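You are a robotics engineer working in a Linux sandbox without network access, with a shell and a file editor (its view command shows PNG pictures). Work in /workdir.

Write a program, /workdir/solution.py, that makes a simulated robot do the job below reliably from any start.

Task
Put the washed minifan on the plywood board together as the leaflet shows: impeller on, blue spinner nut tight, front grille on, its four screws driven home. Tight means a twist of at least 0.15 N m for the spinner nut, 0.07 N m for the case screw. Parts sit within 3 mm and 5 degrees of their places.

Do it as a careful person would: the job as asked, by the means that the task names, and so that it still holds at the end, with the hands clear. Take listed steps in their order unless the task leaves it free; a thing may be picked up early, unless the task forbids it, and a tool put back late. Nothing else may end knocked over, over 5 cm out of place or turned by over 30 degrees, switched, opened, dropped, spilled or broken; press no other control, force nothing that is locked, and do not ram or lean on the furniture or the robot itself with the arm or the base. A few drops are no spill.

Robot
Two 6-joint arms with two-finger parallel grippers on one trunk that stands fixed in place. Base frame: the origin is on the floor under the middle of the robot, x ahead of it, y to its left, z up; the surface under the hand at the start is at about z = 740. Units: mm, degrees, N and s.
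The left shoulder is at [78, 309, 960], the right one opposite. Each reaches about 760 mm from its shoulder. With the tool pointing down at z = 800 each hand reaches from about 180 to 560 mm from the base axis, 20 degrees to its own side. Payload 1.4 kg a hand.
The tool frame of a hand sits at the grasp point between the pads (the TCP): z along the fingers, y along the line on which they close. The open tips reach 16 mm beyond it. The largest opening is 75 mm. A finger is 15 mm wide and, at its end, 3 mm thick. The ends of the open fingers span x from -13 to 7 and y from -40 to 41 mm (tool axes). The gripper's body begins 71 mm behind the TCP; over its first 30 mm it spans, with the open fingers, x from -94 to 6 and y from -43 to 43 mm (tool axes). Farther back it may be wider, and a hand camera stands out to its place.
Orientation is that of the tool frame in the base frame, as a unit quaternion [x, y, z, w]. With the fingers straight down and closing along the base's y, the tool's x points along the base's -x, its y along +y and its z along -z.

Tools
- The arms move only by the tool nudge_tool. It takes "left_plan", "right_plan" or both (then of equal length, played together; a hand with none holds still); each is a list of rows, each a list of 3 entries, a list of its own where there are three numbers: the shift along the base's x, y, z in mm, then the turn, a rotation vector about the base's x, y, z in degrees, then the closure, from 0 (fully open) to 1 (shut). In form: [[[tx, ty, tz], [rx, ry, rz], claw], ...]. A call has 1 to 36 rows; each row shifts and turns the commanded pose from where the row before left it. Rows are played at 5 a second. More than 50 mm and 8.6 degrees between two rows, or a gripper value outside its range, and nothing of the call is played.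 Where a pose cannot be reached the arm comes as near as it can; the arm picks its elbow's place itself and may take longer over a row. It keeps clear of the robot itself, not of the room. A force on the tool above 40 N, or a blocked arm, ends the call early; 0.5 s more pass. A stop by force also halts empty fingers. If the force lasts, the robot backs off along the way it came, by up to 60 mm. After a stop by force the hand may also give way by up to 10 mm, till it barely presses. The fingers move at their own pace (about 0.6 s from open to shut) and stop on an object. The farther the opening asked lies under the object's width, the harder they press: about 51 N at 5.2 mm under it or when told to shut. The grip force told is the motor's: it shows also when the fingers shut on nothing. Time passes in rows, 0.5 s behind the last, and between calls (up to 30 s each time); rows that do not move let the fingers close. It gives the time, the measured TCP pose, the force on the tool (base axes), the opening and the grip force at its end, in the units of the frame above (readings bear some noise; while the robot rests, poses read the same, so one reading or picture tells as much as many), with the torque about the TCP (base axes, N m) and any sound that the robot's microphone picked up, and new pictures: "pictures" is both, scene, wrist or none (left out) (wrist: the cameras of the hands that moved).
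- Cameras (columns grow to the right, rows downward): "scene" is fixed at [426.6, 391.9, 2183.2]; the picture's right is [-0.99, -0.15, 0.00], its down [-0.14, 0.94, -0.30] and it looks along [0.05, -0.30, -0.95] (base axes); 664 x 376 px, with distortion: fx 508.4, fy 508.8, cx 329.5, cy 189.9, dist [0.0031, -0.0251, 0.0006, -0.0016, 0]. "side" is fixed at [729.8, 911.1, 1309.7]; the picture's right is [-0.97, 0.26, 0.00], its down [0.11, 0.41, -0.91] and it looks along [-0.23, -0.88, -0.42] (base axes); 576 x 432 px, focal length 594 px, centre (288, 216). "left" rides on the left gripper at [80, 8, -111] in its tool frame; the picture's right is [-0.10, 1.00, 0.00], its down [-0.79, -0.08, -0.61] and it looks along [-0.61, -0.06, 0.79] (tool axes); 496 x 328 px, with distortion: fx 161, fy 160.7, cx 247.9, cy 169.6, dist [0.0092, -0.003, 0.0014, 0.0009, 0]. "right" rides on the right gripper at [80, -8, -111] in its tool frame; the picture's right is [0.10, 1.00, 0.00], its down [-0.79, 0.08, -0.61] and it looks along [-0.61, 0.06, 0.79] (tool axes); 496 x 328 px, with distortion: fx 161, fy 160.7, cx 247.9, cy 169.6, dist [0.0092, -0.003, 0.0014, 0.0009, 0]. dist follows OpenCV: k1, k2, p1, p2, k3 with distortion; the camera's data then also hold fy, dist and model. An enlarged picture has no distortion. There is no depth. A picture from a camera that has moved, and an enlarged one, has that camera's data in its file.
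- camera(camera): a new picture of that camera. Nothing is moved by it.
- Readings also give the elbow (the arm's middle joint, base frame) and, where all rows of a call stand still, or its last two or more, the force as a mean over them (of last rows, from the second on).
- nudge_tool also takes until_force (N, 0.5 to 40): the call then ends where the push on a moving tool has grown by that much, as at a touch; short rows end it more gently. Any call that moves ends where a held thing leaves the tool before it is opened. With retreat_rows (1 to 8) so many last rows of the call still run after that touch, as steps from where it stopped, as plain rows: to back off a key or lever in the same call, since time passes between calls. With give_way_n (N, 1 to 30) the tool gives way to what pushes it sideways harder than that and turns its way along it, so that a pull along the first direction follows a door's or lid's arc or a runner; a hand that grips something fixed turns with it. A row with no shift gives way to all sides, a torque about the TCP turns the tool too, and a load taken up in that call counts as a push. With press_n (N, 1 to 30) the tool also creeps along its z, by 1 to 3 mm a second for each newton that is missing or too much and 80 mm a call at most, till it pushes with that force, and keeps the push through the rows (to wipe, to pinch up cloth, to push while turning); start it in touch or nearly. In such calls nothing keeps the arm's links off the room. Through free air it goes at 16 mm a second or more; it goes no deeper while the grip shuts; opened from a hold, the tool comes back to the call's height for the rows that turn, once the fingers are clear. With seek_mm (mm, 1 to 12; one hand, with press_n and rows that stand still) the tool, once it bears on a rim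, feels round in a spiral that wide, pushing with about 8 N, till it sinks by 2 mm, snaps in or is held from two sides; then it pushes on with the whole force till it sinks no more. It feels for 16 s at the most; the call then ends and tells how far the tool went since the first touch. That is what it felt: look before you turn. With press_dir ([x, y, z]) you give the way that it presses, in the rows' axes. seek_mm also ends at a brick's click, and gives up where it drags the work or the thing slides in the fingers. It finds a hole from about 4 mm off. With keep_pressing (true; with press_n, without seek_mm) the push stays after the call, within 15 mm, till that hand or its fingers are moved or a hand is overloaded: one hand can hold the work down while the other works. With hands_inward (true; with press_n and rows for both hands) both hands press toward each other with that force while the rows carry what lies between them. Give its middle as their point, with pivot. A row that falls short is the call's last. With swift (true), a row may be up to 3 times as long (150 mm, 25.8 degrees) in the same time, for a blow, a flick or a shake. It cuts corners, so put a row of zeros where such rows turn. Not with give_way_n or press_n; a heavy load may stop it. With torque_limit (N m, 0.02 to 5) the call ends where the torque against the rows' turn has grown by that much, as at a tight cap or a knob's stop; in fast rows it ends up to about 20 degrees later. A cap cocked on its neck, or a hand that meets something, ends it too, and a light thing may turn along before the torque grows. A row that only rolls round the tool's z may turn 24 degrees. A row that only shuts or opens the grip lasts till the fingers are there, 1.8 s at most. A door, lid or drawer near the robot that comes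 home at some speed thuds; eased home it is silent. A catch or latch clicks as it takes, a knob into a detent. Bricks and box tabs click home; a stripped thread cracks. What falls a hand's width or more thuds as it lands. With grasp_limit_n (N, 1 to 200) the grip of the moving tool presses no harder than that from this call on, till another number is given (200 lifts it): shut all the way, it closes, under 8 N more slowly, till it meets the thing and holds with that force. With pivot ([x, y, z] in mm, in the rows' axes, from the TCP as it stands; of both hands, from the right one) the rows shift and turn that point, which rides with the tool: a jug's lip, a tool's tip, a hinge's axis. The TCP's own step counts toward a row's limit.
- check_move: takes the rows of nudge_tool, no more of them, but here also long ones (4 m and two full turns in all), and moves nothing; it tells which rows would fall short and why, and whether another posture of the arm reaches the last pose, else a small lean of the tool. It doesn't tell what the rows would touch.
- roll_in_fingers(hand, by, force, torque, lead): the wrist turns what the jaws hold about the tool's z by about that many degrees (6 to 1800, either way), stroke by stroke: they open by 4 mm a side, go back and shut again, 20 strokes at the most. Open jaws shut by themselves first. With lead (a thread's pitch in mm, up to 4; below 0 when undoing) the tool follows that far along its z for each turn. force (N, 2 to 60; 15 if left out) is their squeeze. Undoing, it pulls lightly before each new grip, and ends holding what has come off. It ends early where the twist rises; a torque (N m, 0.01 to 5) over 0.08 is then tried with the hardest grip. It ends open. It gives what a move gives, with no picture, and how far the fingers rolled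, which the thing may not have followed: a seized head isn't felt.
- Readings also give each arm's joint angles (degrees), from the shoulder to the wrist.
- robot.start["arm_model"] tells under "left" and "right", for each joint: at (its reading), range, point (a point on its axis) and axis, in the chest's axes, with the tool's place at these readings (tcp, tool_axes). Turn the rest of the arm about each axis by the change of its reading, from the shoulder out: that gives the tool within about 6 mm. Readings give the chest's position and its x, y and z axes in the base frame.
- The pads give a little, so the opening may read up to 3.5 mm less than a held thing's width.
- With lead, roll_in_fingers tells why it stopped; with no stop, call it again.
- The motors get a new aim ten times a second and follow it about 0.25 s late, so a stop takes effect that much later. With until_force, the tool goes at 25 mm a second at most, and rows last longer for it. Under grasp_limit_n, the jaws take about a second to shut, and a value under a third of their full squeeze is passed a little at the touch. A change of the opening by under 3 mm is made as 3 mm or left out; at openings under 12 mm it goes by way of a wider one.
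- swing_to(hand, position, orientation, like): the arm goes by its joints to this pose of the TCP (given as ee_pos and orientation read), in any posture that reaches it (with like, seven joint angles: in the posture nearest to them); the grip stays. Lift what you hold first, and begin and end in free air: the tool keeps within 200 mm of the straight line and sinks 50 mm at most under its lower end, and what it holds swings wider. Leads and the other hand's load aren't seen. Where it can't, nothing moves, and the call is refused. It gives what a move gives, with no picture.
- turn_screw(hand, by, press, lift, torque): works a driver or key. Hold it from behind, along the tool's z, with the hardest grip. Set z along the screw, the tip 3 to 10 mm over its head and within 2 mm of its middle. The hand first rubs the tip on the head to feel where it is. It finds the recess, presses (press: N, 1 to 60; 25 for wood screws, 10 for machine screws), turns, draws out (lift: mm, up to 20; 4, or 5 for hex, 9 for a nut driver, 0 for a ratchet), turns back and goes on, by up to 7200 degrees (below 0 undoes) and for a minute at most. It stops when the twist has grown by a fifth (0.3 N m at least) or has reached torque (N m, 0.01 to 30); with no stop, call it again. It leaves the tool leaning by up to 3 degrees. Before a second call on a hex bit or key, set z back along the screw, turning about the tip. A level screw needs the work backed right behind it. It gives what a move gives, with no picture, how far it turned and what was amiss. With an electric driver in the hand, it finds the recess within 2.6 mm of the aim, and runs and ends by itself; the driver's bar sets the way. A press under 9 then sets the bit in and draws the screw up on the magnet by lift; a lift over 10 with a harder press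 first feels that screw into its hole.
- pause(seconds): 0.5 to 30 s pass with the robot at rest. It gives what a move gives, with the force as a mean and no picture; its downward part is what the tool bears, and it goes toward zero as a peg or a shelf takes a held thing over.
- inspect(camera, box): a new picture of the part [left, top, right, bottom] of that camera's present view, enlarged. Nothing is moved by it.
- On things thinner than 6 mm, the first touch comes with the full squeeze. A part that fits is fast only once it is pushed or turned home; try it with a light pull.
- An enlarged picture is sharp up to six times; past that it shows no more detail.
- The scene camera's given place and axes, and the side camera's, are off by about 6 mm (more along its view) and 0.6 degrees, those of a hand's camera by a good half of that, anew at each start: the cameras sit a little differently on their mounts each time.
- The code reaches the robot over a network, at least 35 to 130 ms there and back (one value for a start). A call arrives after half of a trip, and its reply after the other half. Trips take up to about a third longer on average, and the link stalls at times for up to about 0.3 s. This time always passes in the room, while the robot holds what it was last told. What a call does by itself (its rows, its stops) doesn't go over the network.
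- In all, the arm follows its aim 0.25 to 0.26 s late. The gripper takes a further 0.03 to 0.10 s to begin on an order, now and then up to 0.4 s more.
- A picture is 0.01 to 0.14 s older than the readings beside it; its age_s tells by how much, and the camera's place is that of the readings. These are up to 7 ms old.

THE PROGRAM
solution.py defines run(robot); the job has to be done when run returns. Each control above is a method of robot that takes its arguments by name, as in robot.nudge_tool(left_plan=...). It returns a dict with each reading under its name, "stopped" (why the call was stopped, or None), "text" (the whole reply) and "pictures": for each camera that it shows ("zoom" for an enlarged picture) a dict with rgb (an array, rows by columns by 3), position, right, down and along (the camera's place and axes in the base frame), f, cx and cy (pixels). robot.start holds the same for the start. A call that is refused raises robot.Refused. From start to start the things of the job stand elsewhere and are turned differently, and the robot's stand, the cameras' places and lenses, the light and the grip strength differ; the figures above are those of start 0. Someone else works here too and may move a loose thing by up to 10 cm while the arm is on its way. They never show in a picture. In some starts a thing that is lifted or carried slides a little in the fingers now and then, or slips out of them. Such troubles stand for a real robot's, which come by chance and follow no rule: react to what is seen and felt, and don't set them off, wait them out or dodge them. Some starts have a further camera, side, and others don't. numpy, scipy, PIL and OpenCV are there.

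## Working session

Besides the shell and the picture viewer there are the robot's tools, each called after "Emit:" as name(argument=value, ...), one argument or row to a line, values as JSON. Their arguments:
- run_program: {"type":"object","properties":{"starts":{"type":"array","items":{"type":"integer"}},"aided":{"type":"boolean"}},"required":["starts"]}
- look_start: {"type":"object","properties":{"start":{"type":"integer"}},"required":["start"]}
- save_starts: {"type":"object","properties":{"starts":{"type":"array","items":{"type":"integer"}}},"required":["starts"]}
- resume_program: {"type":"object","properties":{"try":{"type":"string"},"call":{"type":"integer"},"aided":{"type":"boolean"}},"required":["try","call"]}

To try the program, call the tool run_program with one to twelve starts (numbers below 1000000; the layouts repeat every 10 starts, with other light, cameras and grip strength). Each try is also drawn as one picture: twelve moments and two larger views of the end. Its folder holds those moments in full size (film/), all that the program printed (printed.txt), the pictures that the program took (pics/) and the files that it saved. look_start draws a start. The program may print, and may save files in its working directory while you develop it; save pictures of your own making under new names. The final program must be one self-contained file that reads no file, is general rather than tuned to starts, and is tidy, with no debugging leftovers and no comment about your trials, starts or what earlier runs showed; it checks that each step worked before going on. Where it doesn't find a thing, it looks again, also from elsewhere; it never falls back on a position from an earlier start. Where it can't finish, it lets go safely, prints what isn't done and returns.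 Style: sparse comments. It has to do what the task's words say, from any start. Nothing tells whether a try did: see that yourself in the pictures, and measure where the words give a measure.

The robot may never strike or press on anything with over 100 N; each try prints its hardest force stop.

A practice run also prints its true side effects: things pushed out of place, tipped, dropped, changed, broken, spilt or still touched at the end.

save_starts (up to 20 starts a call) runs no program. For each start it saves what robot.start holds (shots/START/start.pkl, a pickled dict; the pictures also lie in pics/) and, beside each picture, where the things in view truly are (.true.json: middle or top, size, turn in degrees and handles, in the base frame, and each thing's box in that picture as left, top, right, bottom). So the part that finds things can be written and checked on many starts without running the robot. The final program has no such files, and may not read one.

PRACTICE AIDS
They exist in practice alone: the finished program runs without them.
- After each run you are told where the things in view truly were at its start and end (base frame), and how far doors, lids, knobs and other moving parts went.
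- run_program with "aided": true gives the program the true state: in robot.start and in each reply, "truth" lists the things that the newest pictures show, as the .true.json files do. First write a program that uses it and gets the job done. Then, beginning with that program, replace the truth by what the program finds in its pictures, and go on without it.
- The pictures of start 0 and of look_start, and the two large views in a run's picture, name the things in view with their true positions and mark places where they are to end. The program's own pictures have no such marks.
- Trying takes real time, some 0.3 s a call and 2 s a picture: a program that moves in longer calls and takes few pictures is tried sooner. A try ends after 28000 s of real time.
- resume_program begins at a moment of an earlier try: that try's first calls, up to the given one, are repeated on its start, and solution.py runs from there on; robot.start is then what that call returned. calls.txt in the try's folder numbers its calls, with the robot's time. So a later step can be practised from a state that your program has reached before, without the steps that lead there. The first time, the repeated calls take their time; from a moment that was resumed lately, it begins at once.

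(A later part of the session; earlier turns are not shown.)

```bash
cd /workdir; cat src/a_geom.py src/d_arm.py
```

```text
from contextlib import suppress

import cv2
import numpy as np
from scipy.spatial.transform import Rotation

# Units: mm, degrees, N. A pose is a 4 x 4 matrix.
X, Y, Z = np.eye(3)


def norm(v):
    return float(np.linalg.norm(v))


def unit(v):
    return np.asarray(v, float) / np.linalg.norm(v, axis=-1, keepdims=True)


def rot(v):
    return cv2.Rodrigues(np.radians(np.asarray(v, float)))[0]


def rotvec(R):
    return np.degrees(Rotation.from_matrix(R[:3, :3]).as_rotvec())


def pose(p=(0, 0, 0), R=np.eye(3)):
    T = np.eye(4)
    T[:3, :3], T[:3, 3] = R, p
    return T


def shift(x=0, y=0, z=0):
    return pose((x, y, z))


def spin(angle):
    return pose(R=rot(Z * angle))


def inv(T):
    return np.linalg.inv(T)


def at(T, points):
    return np.asarray(points, float) @ T[:3, :3].T + T[:3, 3]


def stepped(T, x):
    return T @ pose(x[:3], rot(x[3:]))


def offset(A, B):
    """The shift and turn, in the axes of A, that lead from A to B."""
    D = inv(A) @ B
    return np.r_[D[:3, 3], rotvec(D)]


def heading(v):
    return float(np.degrees(np.arctan2(v[1], v[0])))


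def between(a, b):
    return float(np.degrees(np.arccos(np.clip(unit(a) @ unit(b), -1, 1))))


def wrap(angle, period=360):
    return (angle + period / 2) % period - period / 2


def slopes(function, n, step=0.01):
    """The Jacobian of a function of n numbers, at zero."""
    zero = function(np.zeros(n))
    return np.stack([(function(step * e) - zero) / step for e in np.eye(n)], -1)


def spread(*deviations):
    """A pose's covariance from deviations along and about its axes: two numbers, or six."""
    return np.diag(np.repeat(deviations, 6 // len(deviations)) ** 2.0)


def carried(doubt, T):
    """The covariance of G @ T, given that of G."""
    slope = slopes(lambda x: offset(T, stepped(np.eye(4), x) @ T), 6)
    return slope @ doubt @ slope.T


def leaning(yaw, lean):
    """Tool axes with level jaws, the fingers leaning from straight down toward yaw."""
    return rot(Z * yaw) @ rot(-Y * lean) @ np.diag([-1.0, 1, -1])


# ---------------------------------------------------------------- the arms
# Joints: turn, shoulder, elbow, wrist pitch, wrist side, roll.

SHOULDER, UPPER_ARM, FOREARM, WRIST, ELBOW_KINK = 20.0, 264.0, 252.2, 74.0, 13.76
WRIST_TO_TCP = np.array([44, 0, 166.3])
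LOWEST = np.array([-148, -88, 2, -88, -88, -118])
HIGHEST = np.array([148, 118, 175, 88, 88, 118])
STIFFNESS = np.array([300, 450, 270, 12.5, 12, 12]) * 1000 / np.degrees(1) ** 2
MID_REACH = np.array([0, 25, 110, 45, 0, 0])
OPEN, FINGER_CORNER = 75.0, np.array([6, 0, 15.5])
# The hand but for its fingertips, from the camera round to the gripper's body: x, half width, z.
HAND_PROFILE = np.array([[101, 22, -119], [88, 22, -105], [40, 12, -120], [6, 50, -70], [6, 30, -38], [6, 19, -11],
                         [-29, 14, -11], [-75, 35, -55], [-80, 50, -58], [-105, 50, -58]])
HAND_HULL = np.vstack([np.linspace(HAND_PROFILE[:-1], HAND_PROFILE[1:], 3).reshape(-1, 3) * (1, y, 1) for y in np.linspace(-1, 1, 5)])


class Failed(Exception):
    pass


def forward(base, q):
    turn = rot(Z * q[0])
    upper, fore, wrist = (turn @ rot(Y * a) for a in (q[1], q[1] + q[2] - ELBOW_KINK, q[1] + q[2] + q[3]))
    R = wrist @ rot(-X * q[4]) @ rot(Z * q[5])
    links = SHOULDER * turn[:, 0] + UPPER_ARM * upper[:, 2] + FOREARM * fore[:, 2] + WRIST * wrist[:, 2]
    return pose(base + links + R @ WRIST_TO_TCP, R)


def inverse(base, T):
    w = at(T, -WRIST_TO_TCP) - base
    turn = heading(w)
    w, R = w @ rot(Z * turn), rot(-Z * turn) @ T[:3, :3]
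    pitch = heading((R[2, 2], R[0, 2])) % 360
    side = np.degrees(np.arcsin(R[1, 2]))
    r, _, h = w - WRIST * rot(Y * pitch)[:, 2] - SHOULDER * X
    bend = np.arccos(np.clip((r * r + h * h - UPPER_ARM ** 2 - FOREARM ** 2) / (2 * UPPER_ARM * FOREARM), -1, 1))
    shoulder = heading((h, r)) - heading((UPPER_ARM + FOREARM * np.cos(bend), FOREARM * np.sin(bend)))
    elbow = np.degrees(bend) + ELBOW_KINK
    roll = heading(rot(X * side) @ rot(-Y * pitch) @ R[:, 0])
    return np.array([turn, shoulder, elbow, pitch - shoulder - elbow, side, roll])


def joint_errors(q, bias):
    """How far the joints are from their readings q.

    bias holds six fixed offsets, which turn the tool but hardly shift it in mid reach, and the shift
    that is left there. Near full stretch the joints cannot make up for the offsets' whole shift.
    """
    q = np.r_[q[:2], max(q[2], ELBOW_KINK + 2), q[3:]]
    way = bias[6:] + (forward(0, MID_REACH) - forward(0, MID_REACH + bias[:6]))[:3, 3]
    made_up = 1000 * (inverse(0, pose(way / 1000) @ forward(0, q)) - q)
    return bias[:6] + made_up * 8 / max(abs(made_up).max(), 8)


class Hand:
    """An arm with its gripper and camera.

    The joints' readings are off by some degrees. Each sight of the fan refines these errors and the
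    board's pose (the cage's frame, x toward the screwdriver), and all poses here are corrected by them.
    """

    def __init__(self, robot, side):
        self.robot, self.side = robot, side
        start = robot.start
        self.base = np.add(start["chest position"], start["arm_model"][side]["point"][0] * (X + Y))
        self.bias, self.board, self.claw = np.zeros(9), shift(z=TABLE + BOARD + RIM_HEIGHT), 0.0
        self.doubt = np.diag(np.array([1, 1, 1, 4, 3, 4, 4, 4, 7, 300, 300, 1, 0.2, 0.2, 90]) ** 2)
        self.fan, self.load, self.homes = cage, None, {}
        self.take(start)
        self.aim = self.reading
        self.wide = Shot(start["pictures"][side])
        self.mount = inv(self.reading) @ self.wide.camera

    def take(self, reply):
        self.reply = reply
        R = Rotation.from_quat(reply[self.side + "_orientation"]).as_matrix()
        self.reading = pose(reply[self.side + "_ee_pos"], R)
        self.joints = inverse(self.base, self.reading)
        self.gap = reply[self.side + "_finger_gap"]
        self.force, self.moment = np.array(reply[self.side + "_ft_force"]), np.array(reply[self.side + "_moment"])
        self.twist = self.moment[2]

    @property
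    def pose(self):
        return self.true_pose(self.joints, self.bias)

    def true_pose(self, q, bias):
        return forward(self.base, q + joint_errors(q, bias))

    def angles(self, T):
        """What the joints read when the hand truly has this pose."""
        q = true = inverse(self.base, T)
        for _ in range(5):
            q = true - joint_errors(q, self.bias)
        return q

    def room(self, T, bend=8):
        """The degrees that the nearest joint has left at this pose, if the elbow is to keep this bend."""
        q = self.angles(T)
        stretch = min(q[2], inverse(self.base, T)[2]) - ELBOW_KINK - bend
        return min((q - LOWEST).min(), (HIGHEST - q).min(), stretch)

    def pushing(self, T, point, force):
        """The pose to aim at so that the soft joints, held at T, push with this force at a point of the hand."""
        q = self.angles(T)
        lever = slopes(lambda x: at(forward(self.base, q + x), point), 6)
        return self.true_pose(q + force @ lever / STIFFNESS, self.bias)

    def catch_up(self, share):
        """Takes a share of the joints' present lag into account in all later moves."""
        self.aim = stepped(self.aim, share * offset(self.aim, self.reading))

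    def toward(self, point):
        return heading(np.asarray(point) - self.base)

    def rows(self, goals, pace):
        rows, last = [], self.aim
        for goal in goals:
            aim = forward(self.base, self.angles(goal))
            way, turn = aim[:3, 3] - last[:3, 3], rotvec(aim @ inv(last))
            n = int(max(np.ceil(norm(way) / pace[0]), np.ceil(norm(turn) / pace[1]), 1))
            rows, last = rows + n * [[(way / n).tolist(), (turn / n).tolist(), self.claw]], aim
        return rows, last

    def move(self, *goals, gap=None, pace=(30, 8), rest=0, **how):
        """Goes through the poses in straight lines. Returns why it was stopped, or None."""
        self.claw = self.claw if gap is None else 1 - gap / OPEN
        rows, self.aim = self.rows(goals, pace)
        rows += rest * [[[0, 0, 0], [0, 0, 0], self.claw]]
        for first in range(0, len(rows), 36):
            self.take(self.robot.nudge_tool(**{self.side + "_plan": rows[first:first + 36]}, **how))
            stopped = self.reply["stopped"] or ("out of reach" if "out of reach" in self.reply["text"] else None)
            if stopped:
                self.aim = self.reading
                return stopped
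        return None

    def settle(self, goal, point=0 * Z, within=0.6):
        """Brings a point of the hand to its place, although the joints lag. Eases off where it bears on something."""
        for _ in range(5):
            miss = (at(self.pose, point) - at(goal, point)) * (1, 1, 0.5)
            if self.force[2] > 8:
                self.move(shift(z=2 * max(miss[2], 0)) @ goal)
                break
            if max(norm(miss), norm(offset(self.pose, goal)[3:])) < within:
                break
            self.aim = self.reading
            self.move(goal, pace=(10, 4))

    def can(self, *goals):
        """Whether the arm can go through the poses without meeting its limits or the trunk."""
        if min(map(self.room, goals)) < 2:
            return False
        route = self.route(goals[0], 80)[:-1]
        rows, _ = self.rows(route[::len(route) // 15 + 1] + list(goals), (500, 120))
        return "fall short" not in self.robot.check_move(**{self.side + "_plan": rows[:36]})["text"]

    def clear(self, T):
        """Whether the hand stays off the board and the fan, with its knob, rim and ears, at this pose."""
        p = at(inv(self.board) @ T, HAND_HULL)
        r, ear = np.hypot(p[:, 0], p[:, 1]), np.linalg.norm(abs(p[:, :2]) - HOLES[1, :2], axis=1)
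        zones = [(r < 70) & (self.fan is cage), r < 35, r < 108, ear < 34]
        return (p[:, 2] > np.select(zones, [-30, 35, 19, 11], 5 - RIM_HEIGHT)).all()

    def shot(self, point=None, radius=0.0):
        """A picture of a ball round the point, or of the whole view, with the gripper masked."""
        self.wide.camera = self.pose @ self.mount
        size = np.array(self.wide.free.shape[::-1])
        middle, half = size / 2, size / 2
        if point is not None:
            depth = max(self.wide.local(point)[2], 30)
            half = size * np.clip(self.wide.f * radius * norm(self.wide.local(point)) / depth ** 2 / size[1], 1 / 12, 0.5)
            middle = np.clip(self.wide.pixel(point), half, size - half)
        box = [int(round(a)) for a in np.r_[middle - half, middle + half]]
        shot = Shot(self.robot.inspect(camera=self.side, box=box)["pictures"]["zoom"], self.wide.camera)
        shot.hide_gripper(self.pose, self.gap)
        return shot

    def viewpoint(self, point, distance, lean=0, aside=0, askance=0):
        """A pose over the fan and off the trunk, near this lean, from which the camera sees the point clear of the fingers."""
        for more in sorted(range(-40, 61, 5), key=abs):
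            R = leaning(self.toward(point) + aside, lean + more)
            T = pose(point - distance * R @ rot(-Y * 16)[:, 2], rot(Z * askance) @ R) @ pose(-self.mount[:3, 3])
            T = shift(max(190 - (T @ self.mount)[0, 3], 0), 0, max(self.board[2, 3] + 62 - T[2, 3], 0)) @ T
            if self.room(T, 22) > 2 and self.clear(T) and self.can(T):
                return T
        return None

    def raised(self, T, height):
        """T at least this high over the rim and with its load over all things, drawn in as far as the reach asks."""
        p = at(inv(self.board) @ T, np.vstack([HAND_HULL, self.load.hull]) if self.load else HAND_HULL)
        under = np.interp(np.hypot(p[:, 0], p[:, 1]), (140, 210), (42, -42)) - p[:, 2]
        T = shift(z=max(self.board[2, 3] + height - T[2, 3], under.max(), 0)) @ T
        for _ in range(15):
            if inverse(self.base, T)[2] < ELBOW_KINK + 15:
                T = pose(10 * unit((self.base - T[:3, 3]) * (X + Y))) @ T
        return self.true_pose(np.clip(self.angles(T), LOWEST + 2, HIGHEST - 2), self.bias)

    def route(self, goal, height):
        a, b = (inverse(self.base, self.raised(T, height)) for T in (self.pose, goal))
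        steps = np.linspace(a, b, int(abs(b - a).max() / (4 if self.load else 15)) + 2)
        return [self.raised(forward(self.base, q), height) for q in steps] + [goal]

    def travel(self, goal, height=80, gap=None):
        """Up, across and down to the goal, through free air. Ends early if the load falls."""
        for more in (0, 60, 120):
            self.aim = self.reading
            stopped = self.move(*self.route(goal, height + more), gap=gap, rest=1)
            if not stopped or "left the tool" in stopped:
                return stopped or self.settle(goal, within=5)
            self.move(shift(40, 0, 20) @ self.pose)
        raise Failed(f"the {self.side} arm was stopped on its way: {stopped}")

    def release(self, opening):
        """Takes the strain off the joints, opens the fingers and draws them off upward."""
        self.load = None
        self.move(shift(z=-1) @ self.pose)
        self.move(gap=opening, rest=1)
        self.move(shift(z=15) @ self.pose, shift(z=45) @ self.pose, pace=(8, 4))

    def park(self, height=170):
        yaw = np.sign(self.base[1]) * 30
        self.travel(self.raised(pose((self.base + 300 * rot(Z * yaw)[:, 0]) * (X + Y), leaning(yaw, 10)), height))

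    def seen_with(self, x, T):
        """Where T on the board would show if the offsets and the board's pose were off by x."""
        true = self.true_pose(self.joints, self.bias + x[:9])
        return self.pose @ inv(true) @ stepped(self.board, x[9:]) @ inv(self.board) @ T

    def doubt_of(self, T):
        slope = slopes(lambda x: offset(T, self.seen_with(x, T)), 15)
        return slope @ self.doubt @ slope.T + spread(1.5, 0.3)

    def learn(self, seen, information):
        """Takes in a sight of the board's frame."""
        noise = np.linalg.inv(information + 1e-4 * np.eye(6)) + spread(0.8, 0.15)
        misfit = lambda x: offset(seen, self.seen_with(x, self.board))
        x = np.zeros(15)
        for _ in range(4):
            slope = slopes(lambda dx: misfit(x + dx), 15)
            gain = self.doubt @ slope.T @ np.linalg.inv(slope @ self.doubt @ slope.T + noise)
            x = gain @ (slope @ x - misfit(x))
        self.bias, self.board = self.bias + x[:9], stepped(self.board, x[9:])
        self.doubt = self.doubt - gain @ slope @ self.doubt + np.diag(6 * [0.03 ** 2] + 3 * [0.2 ** 2] + 6 * [0])
        self.doubt = (self.doubt + self.doubt.T) / 2

    def expect_board(self, board, shifted, turned):
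        """Forgets where on the table the board lies, but for this guess."""
        self.board = board
        for k, deviation in ((9, shifted), (10, shifted), (14, turned)):
            self.doubt[k], self.doubt[:, k] = 0, 0
            self.doubt[k, k] = deviation ** 2

    def find_camera(self):
        """Corrects the camera's place on the hand by the open fingers, seen against a light ground."""
        fit = Fit(self.bare_shot(), open_fingers, self.pose, spread(3, 0.3), 8)
        if fit.score > 0.75:
            self.mount = inv(fit.pose) @ self.pose @ self.mount
        return fit.score > 0.75

    def bare_shot(self):
        shot = self.shot(at(self.pose, (0, 0, 0)), 38)
        shot.free[:] = 1
        return shot
```

```bash
cd /workdir; cat src/e_board.py src/f_loose.py src/g_fan.py
```

```text
# ---------------------------------------------------------------- the board
# The fan stands at the edge of the arms' reach, so the board is drawn nearer for the work and pushed back after it.

DRIVER_LEAN, DRIVER_REACH, DRIVER_SWING = 70, 157.0, 50
PEG, OFF_TRUNK = HOLDERS[0], 220


def look_from(hand, point, *view):
    view = hand.viewpoint(point, *view)
    if view is not None:
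        hand.travel(view, gap=OPEN)
    return view is not None


def sight(hand, tries=6, radius=140):
    """Looks at the fan on the board from where the hand is. Returns its pose as seen, or None."""
    shot = hand.shot(at(hand.board, -25 * Z), radius)
    if hand.load:
        shot.hide(at(hand.pose, hand.load.hull))
    fit = Fit(shot, hand.fan, hand.board, hand.doubt_of(hand.board), tries)
    if fit.score < 0.6 or fit.count < 100:
        return None
    hand.learn(fit.pose, fit.information)
    return fit.pose


def inspect_fan(hand, *views):
    """Sights the fan from the given distances, leans and sides, and from others where that fails."""
    wanted, seen = max(len(views), 1), None
    for view in (*views, (270, 10, 0), (270, 30, 25), (270, 30, -25), (350, 20, 0)):
        if wanted and look_from(hand, hand.board[:3, 3], *view):
            found = sight(hand, 24, 160)
            if found is None:
                hand.expect_board(hand.board, 40, 10)
            else:
                seen, wanted = found, wanted - 1
    if seen is None:
        raise Failed("the fan is not to be seen")
    return seen


def search_cage(hand, shot):
    level = shift(z=hand.board[2, 3])
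    middle = level @ pose(hand.base * (X + Y) + 550 * unit(hand.pose[:3, 2] * (X + Y)))
    ground, best = Ground(shot, middle, -30, 450, 450), None
    for point, share in ground.peaks(ground.yellow(), 90, 4):
        for yaw in (0, 30, 60) if share > 0.2 and (best is None or best.score < 0.72) else ():
            hand.expect_board(middle @ pose(point * (X + Y), rot(Z * yaw)), 25, 10)
            fit = Fit(shot, cage, hand.board, hand.doubt_of(hand.board), 15)
            if fit.count > 150 and (best is None or fit.score > best.score):
                best = fit
    return best if best and best.score > 0.6 else None


def find_board(hand):
    """Finds the cage, and by the grille beside it which way the board lies."""
    ahead = hand.toward((600, 0, 0))
    for aside, out in ((0, 430), (30, 400), (-30, 400), (0, 300), (60, 350)):
        yaw = ahead + aside
        place = (hand.base + out * rot(Z * yaw)[:, 0]) * (X + Y) + (hand.board[2, 3] + 230) * Z
        hand.travel(pose(place, leaning(yaw, 35)), 200, gap=OPEN)
        shot = hand.shot()
        fit = search_cage(hand, shot)
        if fit is None:
            continue
        ground = Ground(shot, fit.pose, -70, 360, 360)
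        ways = [a for a in (0, 90, 180, 270) if abs(wrap(heading(fit.pose[:3, 1]) + a)) < 85]
        shares = [ground.yellow()[np.linalg.norm((ground.points - rot(Z * a) @ (-255 * X))[..., :2], axis=2) < 90].mean()
                  for a in ways]
        if max(shares) > 0.25:
            seen = fit.pose @ spin(ways[np.argmax(shares)])
            hand.expect_board(pose(seen[:3, 3] * (X + Y) + hand.board[2, 3] * Z, rot(Z * heading(seen[:3, 0]))), 60, 10)
            hand.learn(seen, np.linalg.inv(spread(3, 1)))
            return
    raise Failed("the board with the cage was not found")


def calibrate(hand):
    for point in ((40, -130, -87), (200, -20, -87), (-150, -100, -87)):
        place = at(hand.board, point)
        R = leaning(hand.toward(place), 15)
        hand.travel(hand.raised(pose(place - R @ (hand.mount[:3, 3] + 400 * rot(-Y * 32)[:, 2]), R), 120), gap=OPEN)
        if hand.find_camera():
            return inspect_fan(hand, (270, 30, -30), (270, 30, 30), (380, 45, 0))
    raise Failed(f"the {hand.side} camera does not show the fingers clearly")


def gripping(point, yaw, lean):
    """The pose with the fingers' lowest corners level with the point and their pads over it."""
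    R = leaning(yaw, lean)
    return pose(point - min(6 - lean / 8, 4) * rot(Z * yaw)[:, 0] - R @ FINGER_CORNER, R)


def drawn(way):
    """How the board moves, in its own axes, when its peg is drawn this way."""
    turn = np.degrees(np.cross(PEG, way)[2] / (235 ** 2 + PEG[:2] @ PEG[:2]))
    return pose(PEG + way) @ spin(turn) @ pose(-PEG)


def working_room(left, right, way):
    """The degrees that the arms have to spare once the board is drawn this way, less if its end comes near the trunk."""
    board = right.board @ drawn(way)
    heads, knobs = at(board, HOLES + 30 * Z), at(board, [[-250, 0, -20], [0, 0, 60]])
    return min(*(right.room(pose(p + DRIVER_REACH * Z, leaning(right.toward(p) + swing, DRIVER_LEAN)), 24)
                 for p in heads for swing in (-DRIVER_SWING, DRIVER_SWING)),
               *(right.room(gripping(p + 30 * Z, right.toward(p), 42)) for p in heads),
               *(left.room(pose(p, leaning(left.toward(p), 42))) for p in knobs),
               (at(board, (330, -55, 0))[0] - OFF_TRUNK) / 3)


def peg_grip(hand, start, run):
    """A grip on the peg with which the arm can move it along the run, or None."""
    for aside in (0, 30, -30, 60, -60):
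        for lean in (15, 25, 0, 35, 45, -15):
            T = gripping(start, hand.toward(start + run / 2) + aside, lean)
            if hand.clear(T) and hand.can(shift(z=40) @ T, T, pose(run + 15 * unit(run)) @ T, pose(run + 50 * Z) @ T):
                return T
    return None


def grip_peg(hand, run):
    """Takes the board by one of its pegs. False if the arm could not move it along the run."""
    middle = lambda: at(hand.board, HOLDERS.mean(0))
    find = lambda: Fit(hand.shot(middle(), 70), holders, hand.board, hand.doubt_of(hand.board), 12)
    for aside in (0, 30, -30, 0):
        fit = find() if look_from(hand, middle(), 230, 10, aside) else None
        if fit is None or fit.score < 0.6:
            hand.expect_board(hand.board, 40, 10)
            inspect_fan(hand)
            continue
        start = at(fit.pose, PEG - 12 * Z)
        grip = peg_grip(hand, start, run)
        if grip is None:
            return False
        hand.travel(shift(z=40) @ grip, 0, gap=38)
        fit = find()
        grip = pose((fit.score > 0.5) * (at(fit.pose, PEG - 12 * Z) - start)) @ grip
        hand.move(shift(z=30) @ grip, grip, pace=(8, 4), rest=1)
        hand.settle(grip, within=1.5)
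        hand.move(gap=0, rest=1, grasp_limit_n=200)
        if 13 < hand.gap < 21:
            return True
        hand.release(38)
    raise Failed("the board could not be taken by its peg")


def slide_board(hand, way):
    """Slides the board this way in its own axes, or part of it, as hard as it takes, and looks where it has got to."""
    runs = (share * hand.board[:3, :3] @ way * (X + Y) for share in (1, 0.75, 0.5))
    run = next((run for run in runs if grip_peg(hand, run)), None)
    if run is None:
        raise Failed("the board's peg is out of reach")
    before, moved, force = hand.pose, 0 * Z, 6 * unit(run) + 3 * Z
    for _ in range(16):
        goal = moved + min(norm(run - moved), 30) * unit(run - moved)
        hand.move(hand.pushing(pose(goal) @ before, 0 * Z, force), pace=(6, 3))
        moved = (hand.pose[:3, 3] - before[:3, 3]) * (X + Y)
        force += (goal - moved) / 8 + (norm(run - moved) < 30) * unit(run)
        if hand.gap < 13 or (run - moved) @ unit(run) < 5 or norm(force) > 30:
            break
    doubt = (12, 4) if hand.gap > 13 else (50, 12)
    hand.release(38)
    hand.expect_board(hand.board @ drawn(moved @ hand.board[:3, :3] * (X + Y)), *doubt)
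    inspect_fan(hand)


def draw_board(left, right):
    """Finds the board and draws it just as near as the work needs."""
    left.park()
    find_board(right)
    calibrate(right)
    right.homes["board"] = right.board
    ways = [np.array([x, -y, 0.0]) for x in range(-10, 181, 10) for y in range(-20, 111, 10) if x or y]
    for least in (-4, -6, -8, -10):
        if working_room(left, right, 0 * Z) < least:
            way = max(ways, key=lambda way: min(working_room(left, right, way), 3) - norm(way) / 50)
            slide_board(right, way + 3 * unit(way))
    left.expect_board(right.board, 15, 3)


def return_board(hand):
    for play in (12, 12, 16, 20, 25, 30):
        way = (at(inv(hand.board) @ hand.homes.get("board", hand.board), PEG) - PEG) * (X + Y)
        if norm(way) < play:
            return
        slide_board(hand, way)
    raise Failed("the board does not go back to its place")


# ---------------------------------------------------------------- loose things

class Part:
    """A loose thing.

    Its outline, the ball round it, the height and width of its grip and its outermost points; the patch
    that it makes in a picture, the end of the board where it lies, how it rests there and the turns to try.
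    sure holds the scores from which a fit is believed where the part is expected and where it is sought;
    pad is the point of the tool that takes it when it lies.
    """

    def __init__(self, name, model, middle, radius, grip, width, hull,
                 patch=None, side=1, rest=np.eye(4), turns=(0,), sure=(0.52, 0.55), pad=None, opening=None):
        self.name, self.model, self.middle, self.radius, self.hull = name, model, middle * Z, radius, np.array(hull)
        self.grip, self.width, self.opening = grip * Z, width, opening or width + 24
        self.patch, self.side, self.rest, self.turns, self.sure, self.pad = patch, side, rest, turns, sure, pad


def circle(radius):
    return [radius * rot(Z * a)[:, 0] for a in range(0, 360, 30)]


IMPELLER = Part("impeller", impeller, 22, 35, 18, 32, circle(70), (Ground.white, 8500, 10), sure=(0.6, 0.75))
NUT = Part("spinner nut", nut, 10, 25, 6.5, 27.5, [0 * Z], (Ground.blue, 800, 2), -1)
GRILLE = Part("grille", grille, 13, 140, 19, 42, circle(130), (Ground.yellow, 36000, 14), -1,
              shift(z=6.7), range(0, 90, 10), (0.5, 0.72))
DRIVER = Part("screwdriver", screwdriver, 102, 120, DRIVER_REACH, 34, [0 * Z, 100 * Z, 205 * Z], (Ground.black, 2100, 4), 1,
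              pose((-157, 0, 7), rot(Y * 87.5)), (0, 180), (0.57, 0.6), (0, 0, 3))
STANDING_SCREW = Part("screw", screw_in_holder, 4.5, 18, 12.5, 9, [0 * Z], opening=22)
SET_SCREW = Part("screw", head_on_ear, SCREW, 10, 13.5, 9, [0 * Z], opening=16)
UPRIGHT_SCREW = Part("screw", fallen_screw, 9.5, 20, 12.5, 9, [0 * Z], opening=20)
LYING_SCREW = Part("screw", fallen_screw, 9.5, 20, 16.2, 9, [0 * Z, SCREW * Z], (Ground.pale, 100, 14), 1,
                   pose((-10.8, 0, 2.4), rot(Y * 81.6)), (0, 180), (0.52, 0.57), (2.5, 0, 12.5), 20)
LOOKOUTS = (200, -20), (100, -130), (280, 60), (0, 100), (-150, -100), (-250, 60)


def look(hand, part, guess, doubt, tries=3, strict=False):
    """The part's pose as the hand sees it near the guess, or None."""
    radius = part.radius + 2.5 * np.sqrt(doubt[0, 0])
    fit = Fit(hand.shot(at(guess, part.middle), radius), part.model, guess, doubt, tries)
    return fit.pose if fit.score > part.sure[strict] and fit.count > 25 else None


def patches(hand, part, spot):
    """Where round the spot the part may lie, and which way, in the board's frame. Places on the board come first."""
    mask, area, bridge = part.patch
    shot = hand.shot(spot, 160) if area < 500 else hand.shot()
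    for centre, radius in zip([0 * Z, *HOLES], (102, 29, 29, 29, 29)):
        shot.hide(at(hand.board, [centre + p + z * Z for p in circle(radius) for z in (15, -40)]))
    ground = Ground(shot, hand.board, at(part.rest, part.middle)[2] - RIM_HEIGHT, 450, 280)
    found = []
    for point, way in list(ground.blobs(mask(ground), area, bridge))[:3]:
        lower = BOARD * (abs(point[:2]) > BOARD_SIZE / 2).any()
        x, y, _ = shot.on_plane(shot.pixel(at(hand.board, point)), hand.board, point[2] - lower)
        found.append(shift(x, y, -RIM_HEIGHT - lower) @ spin(way))
    return sorted(found, key=lambda T: -T[2, 3])


def search(hand, part, *forms):
    """Looks over the board and the table for the part, then from close by whether it is there in any of its forms."""
    doubt = lambda form: carried(spread(*2 * [min(form.radius / 3, 12)], 2, 0.6, 0.6, 12 if len(form.turns) > 1 else 0.1), form.rest)
    for x, y in LOOKOUTS:
        spot = at(hand.board, (part.side * x, y, -RIM_HEIGHT))
        for place in patches(hand, part, spot) if look_from(hand, spot, 380, 5) else ():
            point = at(hand.board @ place, at(part.rest, part.middle) * Z)
            if not look_from(hand, point, 280, 5):
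                continue
            shot = hand.shot(point, 1.2 * part.radius + 30)
            fits = [Fit(shot, form.model, hand.board @ place @ spin(a) @ form.rest, doubt(form), 9)
                    for form in (part, *forms) for a in form.turns]
            fit = max(fits, key=lambda fit: fit.score)
            if fit.score > part.sure[1] and fit.count > 30:
                return fit.pose
    raise Failed(f"the {part.name} was not found")


def least_lean(hand, points, swings=(0,)):
    """The most upright lean at which the hand reaches all the points at ease, also when swung round them."""
    reaches = lambda lean: all(hand.room(gripping(p, hand.toward(p) + a, lean), 24) > 4 for p in points for a in swings)
    return next((lean for lean in range(10, 48, 2) if reaches(lean)), 48)


def comes_down(hand, grip):
    """Whether the hand can come down to the grip, with its fingertips off the pegs."""
    tips = at(inv(hand.board) @ grip, [(0, -11, 16), (0, 11, 16)])
    off_pegs = np.linalg.norm(tips[:, None] - HOLDERS + 12 * Z, axis=2).min() > 15
    return off_pegs and hand.clear(grip) and hand.can(shift(z=35) @ grip, grip)


def upright_grip(hand, part, seen, place, swings=(0,), least=0):
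    """A way to take the standing part, as a function of its pose, with which it can be stood at the place."""
    point = at(seen, part.grip)
    least = max(least, least_lean(hand, [point + 35 * Z]), least_lean(hand, [place + part.grip + z * Z for z in (0, 30)], swings))
    for lean in range(least, 50, 7):
        for aside in sorted(range(-90, 91, 15), key=abs):
            yaw = hand.toward(point) + aside
            if comes_down(hand, gripping(point, yaw, lean)):
                return lambda T: gripping(at(T, part.grip), yaw, lean)
    return None


def holds(hand, part):
    return abs(hand.gap + 1.5 - part.width) < 3.5


def take(hand, part, seen, grip, force=35):
    """Takes the part up from about where it was seen. True if it is then the hand's load."""
    hand.travel(shift(z=35) @ grip(seen), gap=part.opening)
    closer = look(hand, part, seen, carried(spread(5, 5, 2.5, 0.5, 0.5, 1), part.rest))
    if closer is None and part.model is not fallen_screw:  # from here a holder may hide a fallen screw
        return False
    seen = seen if closer is None else closer
    hand.move(shift(z=20) @ grip(seen), grip(seen), pace=(7, 4), rest=1)
    for _ in range(2):
        hand.settle(grip(seen), within=0.8)
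        before, closer = grip(seen), look(hand, part, seen, carried(spread(1.5, 0.4), part.rest))
        seen = seen if closer is None else closer
        if norm(offset(before, grip(seen))[:3]) < 1.5:
            break
    held, source = inv(hand.pose) @ seen, inv(hand.board) @ seen
    held[1, 3] -= at(held, part.grip)[1]
    hand.move(gap=0, rest=1, grasp_limit_n=force)
    if holds(hand, part):
        hand.homes.setdefault(part.name, source)
        if not hand.move(shift(z=25) @ hand.pose, pace=(5, 4)) and holds(hand, part):
            hand.load = Load(hand, part, held, source)
            return True
    hand.move(gap=part.opening, rest=1)
    return False


class Load:
    """A part in a hand, to be brought upright over a spot of the fan. Heights are those of its origin over that spot."""

    def __init__(self, hand, part, held, source, spot=0 * Z):
        self.hand, self.part, self.held, self.source = hand, part, held, source
        self.spot, self.frame, self.yaw = spot, hand.board, hand.toward(at(hand.board, spot))

    @property
    def hull(self):
        return at(self.held, self.part.hull)

    def goal(self, z, swing=0, aside=0 * Z):
        T = self.frame @ pose(self.spot + aside + z * Z)
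        now = heading(np.cross((T @ inv(self.held))[:3, 1], Z))
        turn = self.yaw + swing - now
        return T @ spin(turn - wrap(turn, 90) if self.part is GRILLE else turn) @ inv(self.held)

    def place(self):
        return at(inv(self.frame) @ self.hand.pose, self.held[:3, 3]) - self.spot

    def swing(self):
        return wrap(heading(np.cross(self.hand.pose[:3, 1], Z)) - self.yaw)

    def ahead(self, swing):
        return rot(Z * (self.yaw + swing)) @ X @ self.frame[:3, :3]

    def sight_fan(self):
        seen = sight(self.hand)
        self.frame = self.hand.board if seen is None else seen

    def in_hand(self):
        """Looks how the part sits in the fingers. False if it is not there."""
        for doubt, tries in ((spread(1, 1.5), 3), (spread(5, 5), 18)) if holds(self.hand, self.part) else ():
            seen = look(self.hand, self.part, self.hand.pose @ self.held, carried(doubt, pose(-self.part.grip)), tries)
            if seen is not None:
                self.held = inv(self.hand.pose) @ seen
                return True
        return False

    def set_on(self, hover, above, passed, seat, swing=0):
        """Lowers the part toward its seat till it has passed a height, anew where it catches. False if it does not."""
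        hand, ahead = self.hand, self.ahead(swing)
        hand.travel(self.goal(hover, swing), -RIM_HEIGHT)
        swing = self.swing()
        for step in (0, 0, -1.5, 1.5, -3, 3):
            if not self.in_hand():
                break
            self.sight_fan()
            hand.settle(self.goal(above, swing, step * ahead), self.held[:3, 3])
            hand.move(self.goal(seat - 4, swing, step * ahead), pace=(2, 2), rest=1)
            if self.place()[2] > seat + 0.5:
                hand.move(*(self.goal(seat - 4, swing, step * ahead + p) for p in circle(2.5) + [0 * Z]), rest=1)
            if self.place()[2] < passed:
                return holds(hand, self.part)
            hand.move(self.goal(hover, swing), pace=(5, 4))
        return False

    def draw_tight(self, turn, twist):
        """Turns on in small steps till the wrist feels the twist. False if the stroke ends before that."""
        last = 0
        for swing in np.arange(self.swing() - 1, -DRIVER_SWING, -5):
            turn(swing, rest=2)
            if last + self.hand.twist > 2 * twist:
                return True
            last = self.hand.twist
        return False

    def let_go(self):
        self.hand.release(self.part.opening)

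    def lay(self, place=None):
        """Lays the part down at a pose on the board, or where it was taken."""
        hand, place = self.hand, self.source if place is None else place
        goal = lambda z: hand.board @ shift(z=z) @ place @ inv(self.held)
        if hand.gap > 2 and not hand.travel(goal(25), -RIM_HEIGHT):
            self.in_hand()
            hand.settle(goal(12), within=1)
            hand.move(goal(-3), pace=(3, 2), rest=1)
        self.let_go()


def lying_grip(part, turn, lean):
    """A grip on a lying part, as a function of its pose. With turn 180 its tip is on the camera's side."""
    return lambda T: pose(at(T, part.grip), leaning(heading(-T[:3, 2]) + turn, lean)) @ pose(np.negative(part.pad))


def free_places(hand, part, grip, near):
    """Poses in which the part lies free on the board and the grip reaches it, the least turned first."""
    places = [shift(x, y, -RIM_HEIGHT) @ spin(a) @ pose(-at(part.rest, part.middle) * X) @ part.rest
              for x in range(200, 280, 15) for y in range(-15, 61, 15) for a in range(0, 360, 10)]
    for place in sorted(places, key=lambda T: between(T[:3, 2], near[:3, 2]) + 0.2 * norm(T[:2, 3] - near[:2, 3])):
        p = at(place, np.linspace(part.hull[0], part.hull[-1], 12))[:, :2]
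        free = (abs(p) < BOARD_SIZE / 2 - 5).all() and np.hypot(*p.T).min() > 140
        if free and np.linalg.norm(p[:, None] - HOLDERS[:, :2], axis=2).min() > 55:
            T = grip(hand.board @ place)
            easy = min(hand.room(T), hand.room(shift(z=35) @ T)) > 16 and all(hand.clear(pose(d) @ T) for d in circle(10))
            if easy and comes_down(hand, T):
                yield place


def move_lying(hand, part, seen, places):
    """Moves a lying part to the first of the places to which a grip leads."""
    grips = [lying_grip(part, turn + slant, lean)
             for slant in ((0,) if part is DRIVER else (0, 30, -30)) for lean in (0, 20, 35, -20, 45) for turn in (0, 180)]
    grips = [grip for grip in grips if comes_down(hand, grip(seen))]
    for place in places if grips else ():
        for grip in (grip for grip in grips if comes_down(hand, grip(hand.board @ place))):
            if take(hand, part, seen, grip):
                hand.load.lay(place)
            return
    raise Failed(f"the {part.name} lies out of reach")


def take_lying(hand, part, seen, grip):
    """Takes a lying part firmly by this grip, or else lays it handier for that. True if it is the hand's load."""
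    if hand.room(grip(seen)) > 5 and comes_down(hand, grip(seen)):
        return take(hand, part, seen, grip, 200)
    move_lying(hand, part, seen, free_places(hand, part, grip, inv(hand.board) @ seen))
    return False


# ---------------------------------------------------------------- impeller, nut and grille

IMPELLER_SEAT, NUT_START, NUT_SEAT, NUT_PITCH, NUT_TWIST = -41, -5.5, -11, 1.0, 0.3


def pick(hand, part, swings=(0,), seen=None):
    """Takes the part from where it was seen or is found, so that it can be put on the fan."""
    for _ in range(4):
        seen = search(hand, part) if seen is None else seen
        grip = upright_grip(hand, part, seen, hand.board[:3, 3], swings)
        if grip is None:
            raise Failed(f"the {part.name} lies out of reach")
        if take(hand, part, seen, grip):
            return hand.load
        seen = None
    raise Failed(f"the {part.name} could not be picked up")


def on_shaft(hand, part, seat):
    """The part's pose on the shaft, or None, and whether it is down on its seat."""
    for aside in (0, 30, -30):
        seated = inspect_fan(hand, (230, 25, aside)) @ shift(z=seat)
        seen = look(hand, part, seated, spread(0.4, 0.4, 6, 0.5, 0.5, 0.1), 6)
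        if seen is not None and norm(offset(seated, seen)[:3]) < 4:
            return seen, True
    return seen, False


def put_impeller(hand):
    seen = None
    for _ in range(4):
        load, seen = pick(hand, IMPELLER, seen=seen), None
        if not load.set_on(25, 4, -6, -8):
            load.lay()
            continue
        hand.move(load.goal(IMPELLER_SEAT - 5), pace=(3, 2), rest=1)
        load.let_go()
        seen, seated = on_shaft(hand, IMPELLER, IMPELLER_SEAT)
        if seated:
            return hand.park()
    raise Failed("the impeller does not go onto its shaft")


def arc(step, start, end, pose_at):
    return [pose_at(a) for a in np.linspace(start, end, int(np.ceil(abs(end - start) / step)) + 1)[1:]]


def run_nut_down(load):
    """Turns the nut on by quarter turns. True once it is tight."""
    hand, top = load.hand, min(load.place()[2], NUT_START + 1)
    for stroke in range(45):
        z = top - min(stroke * NUT_PITCH / 4, NUT_START - NUT_SEAT + 1)
        turn = lambda end, **how: hand.move(*arc(7.6, load.swing(), end, lambda a: load.goal(z - 3, a)), **how)
        if (turn(-45, torque_limit=0.15) or hand.twist > 0.15) and load.draw_tight(turn, NUT_TWIST):
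            return True
        hand.move(load.goal(z - 0.5, load.swing()), gap=38, rest=1)
        hand.move(*arc(15, load.swing(), 45, lambda a: load.goal(z - 0.5, a)), pace=(50, 20), swift=True)
        hand.catch_up(0.4)
        hand.move(load.goal(z - 0.5, 45), gap=0, rest=1, grasp_limit_n=45)
        if not holds(hand, NUT):
            break
    return False


def put_nut(hand):
    calibrate(hand)
    for _ in range(4):
        load = pick(hand, NUT, (-45, 45))
        if not load.set_on(12, 4, -3.5, NUT_START, 45):
            load.lay()
            continue
        hand.load = None
        try:
            tight = run_nut_down(load)
        finally:
            load.let_go()
        seen, seated = on_shaft(hand, NUT, NUT_SEAT)
        if tight and seated:
            return
        if seen is not None:
            raise Failed("the spinner nut does not come tight on the impeller")
    raise Failed("the spinner nut does not go onto the shaft")


def on_cage(hand):
    """The grille's pose on the cage, or None, and whether it sits there with its ears over the bosses."""
    for aside in (0, 30, -30):
        turns = sorted(range(-42, 48, 6), key=abs) if look_from(hand, hand.board[:3, 3], 270, 25, aside) else ()
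        looks = (look(hand, GRILLE, hand.board @ spin(a), spread(4, 2), 18, strict=True) for a in turns)
        seen = next((T for T in looks if T is not None), None)
        if seen is not None and (abs(offset(hand.board, seen)) < (4, 4, 3.5, 1.5, 1.5, 1.5)).all():
            return seen, True
    return seen, False


def put_grille(hand, other):
    seen = None
    for _ in range(4):
        load, seen = pick(hand, GRILLE, seen=seen), None
        if not load.set_on(32, 10, 3, 0):
            load.lay(hand.homes[GRILLE.name])
            inspect_fan(hand)
            continue
        load.let_go()
        seen, seated = on_cage(hand)
        if seated:
            hand.fan = other.fan = grille
            return hand.park()
    raise Failed("the grille does not sit on the cage")
```

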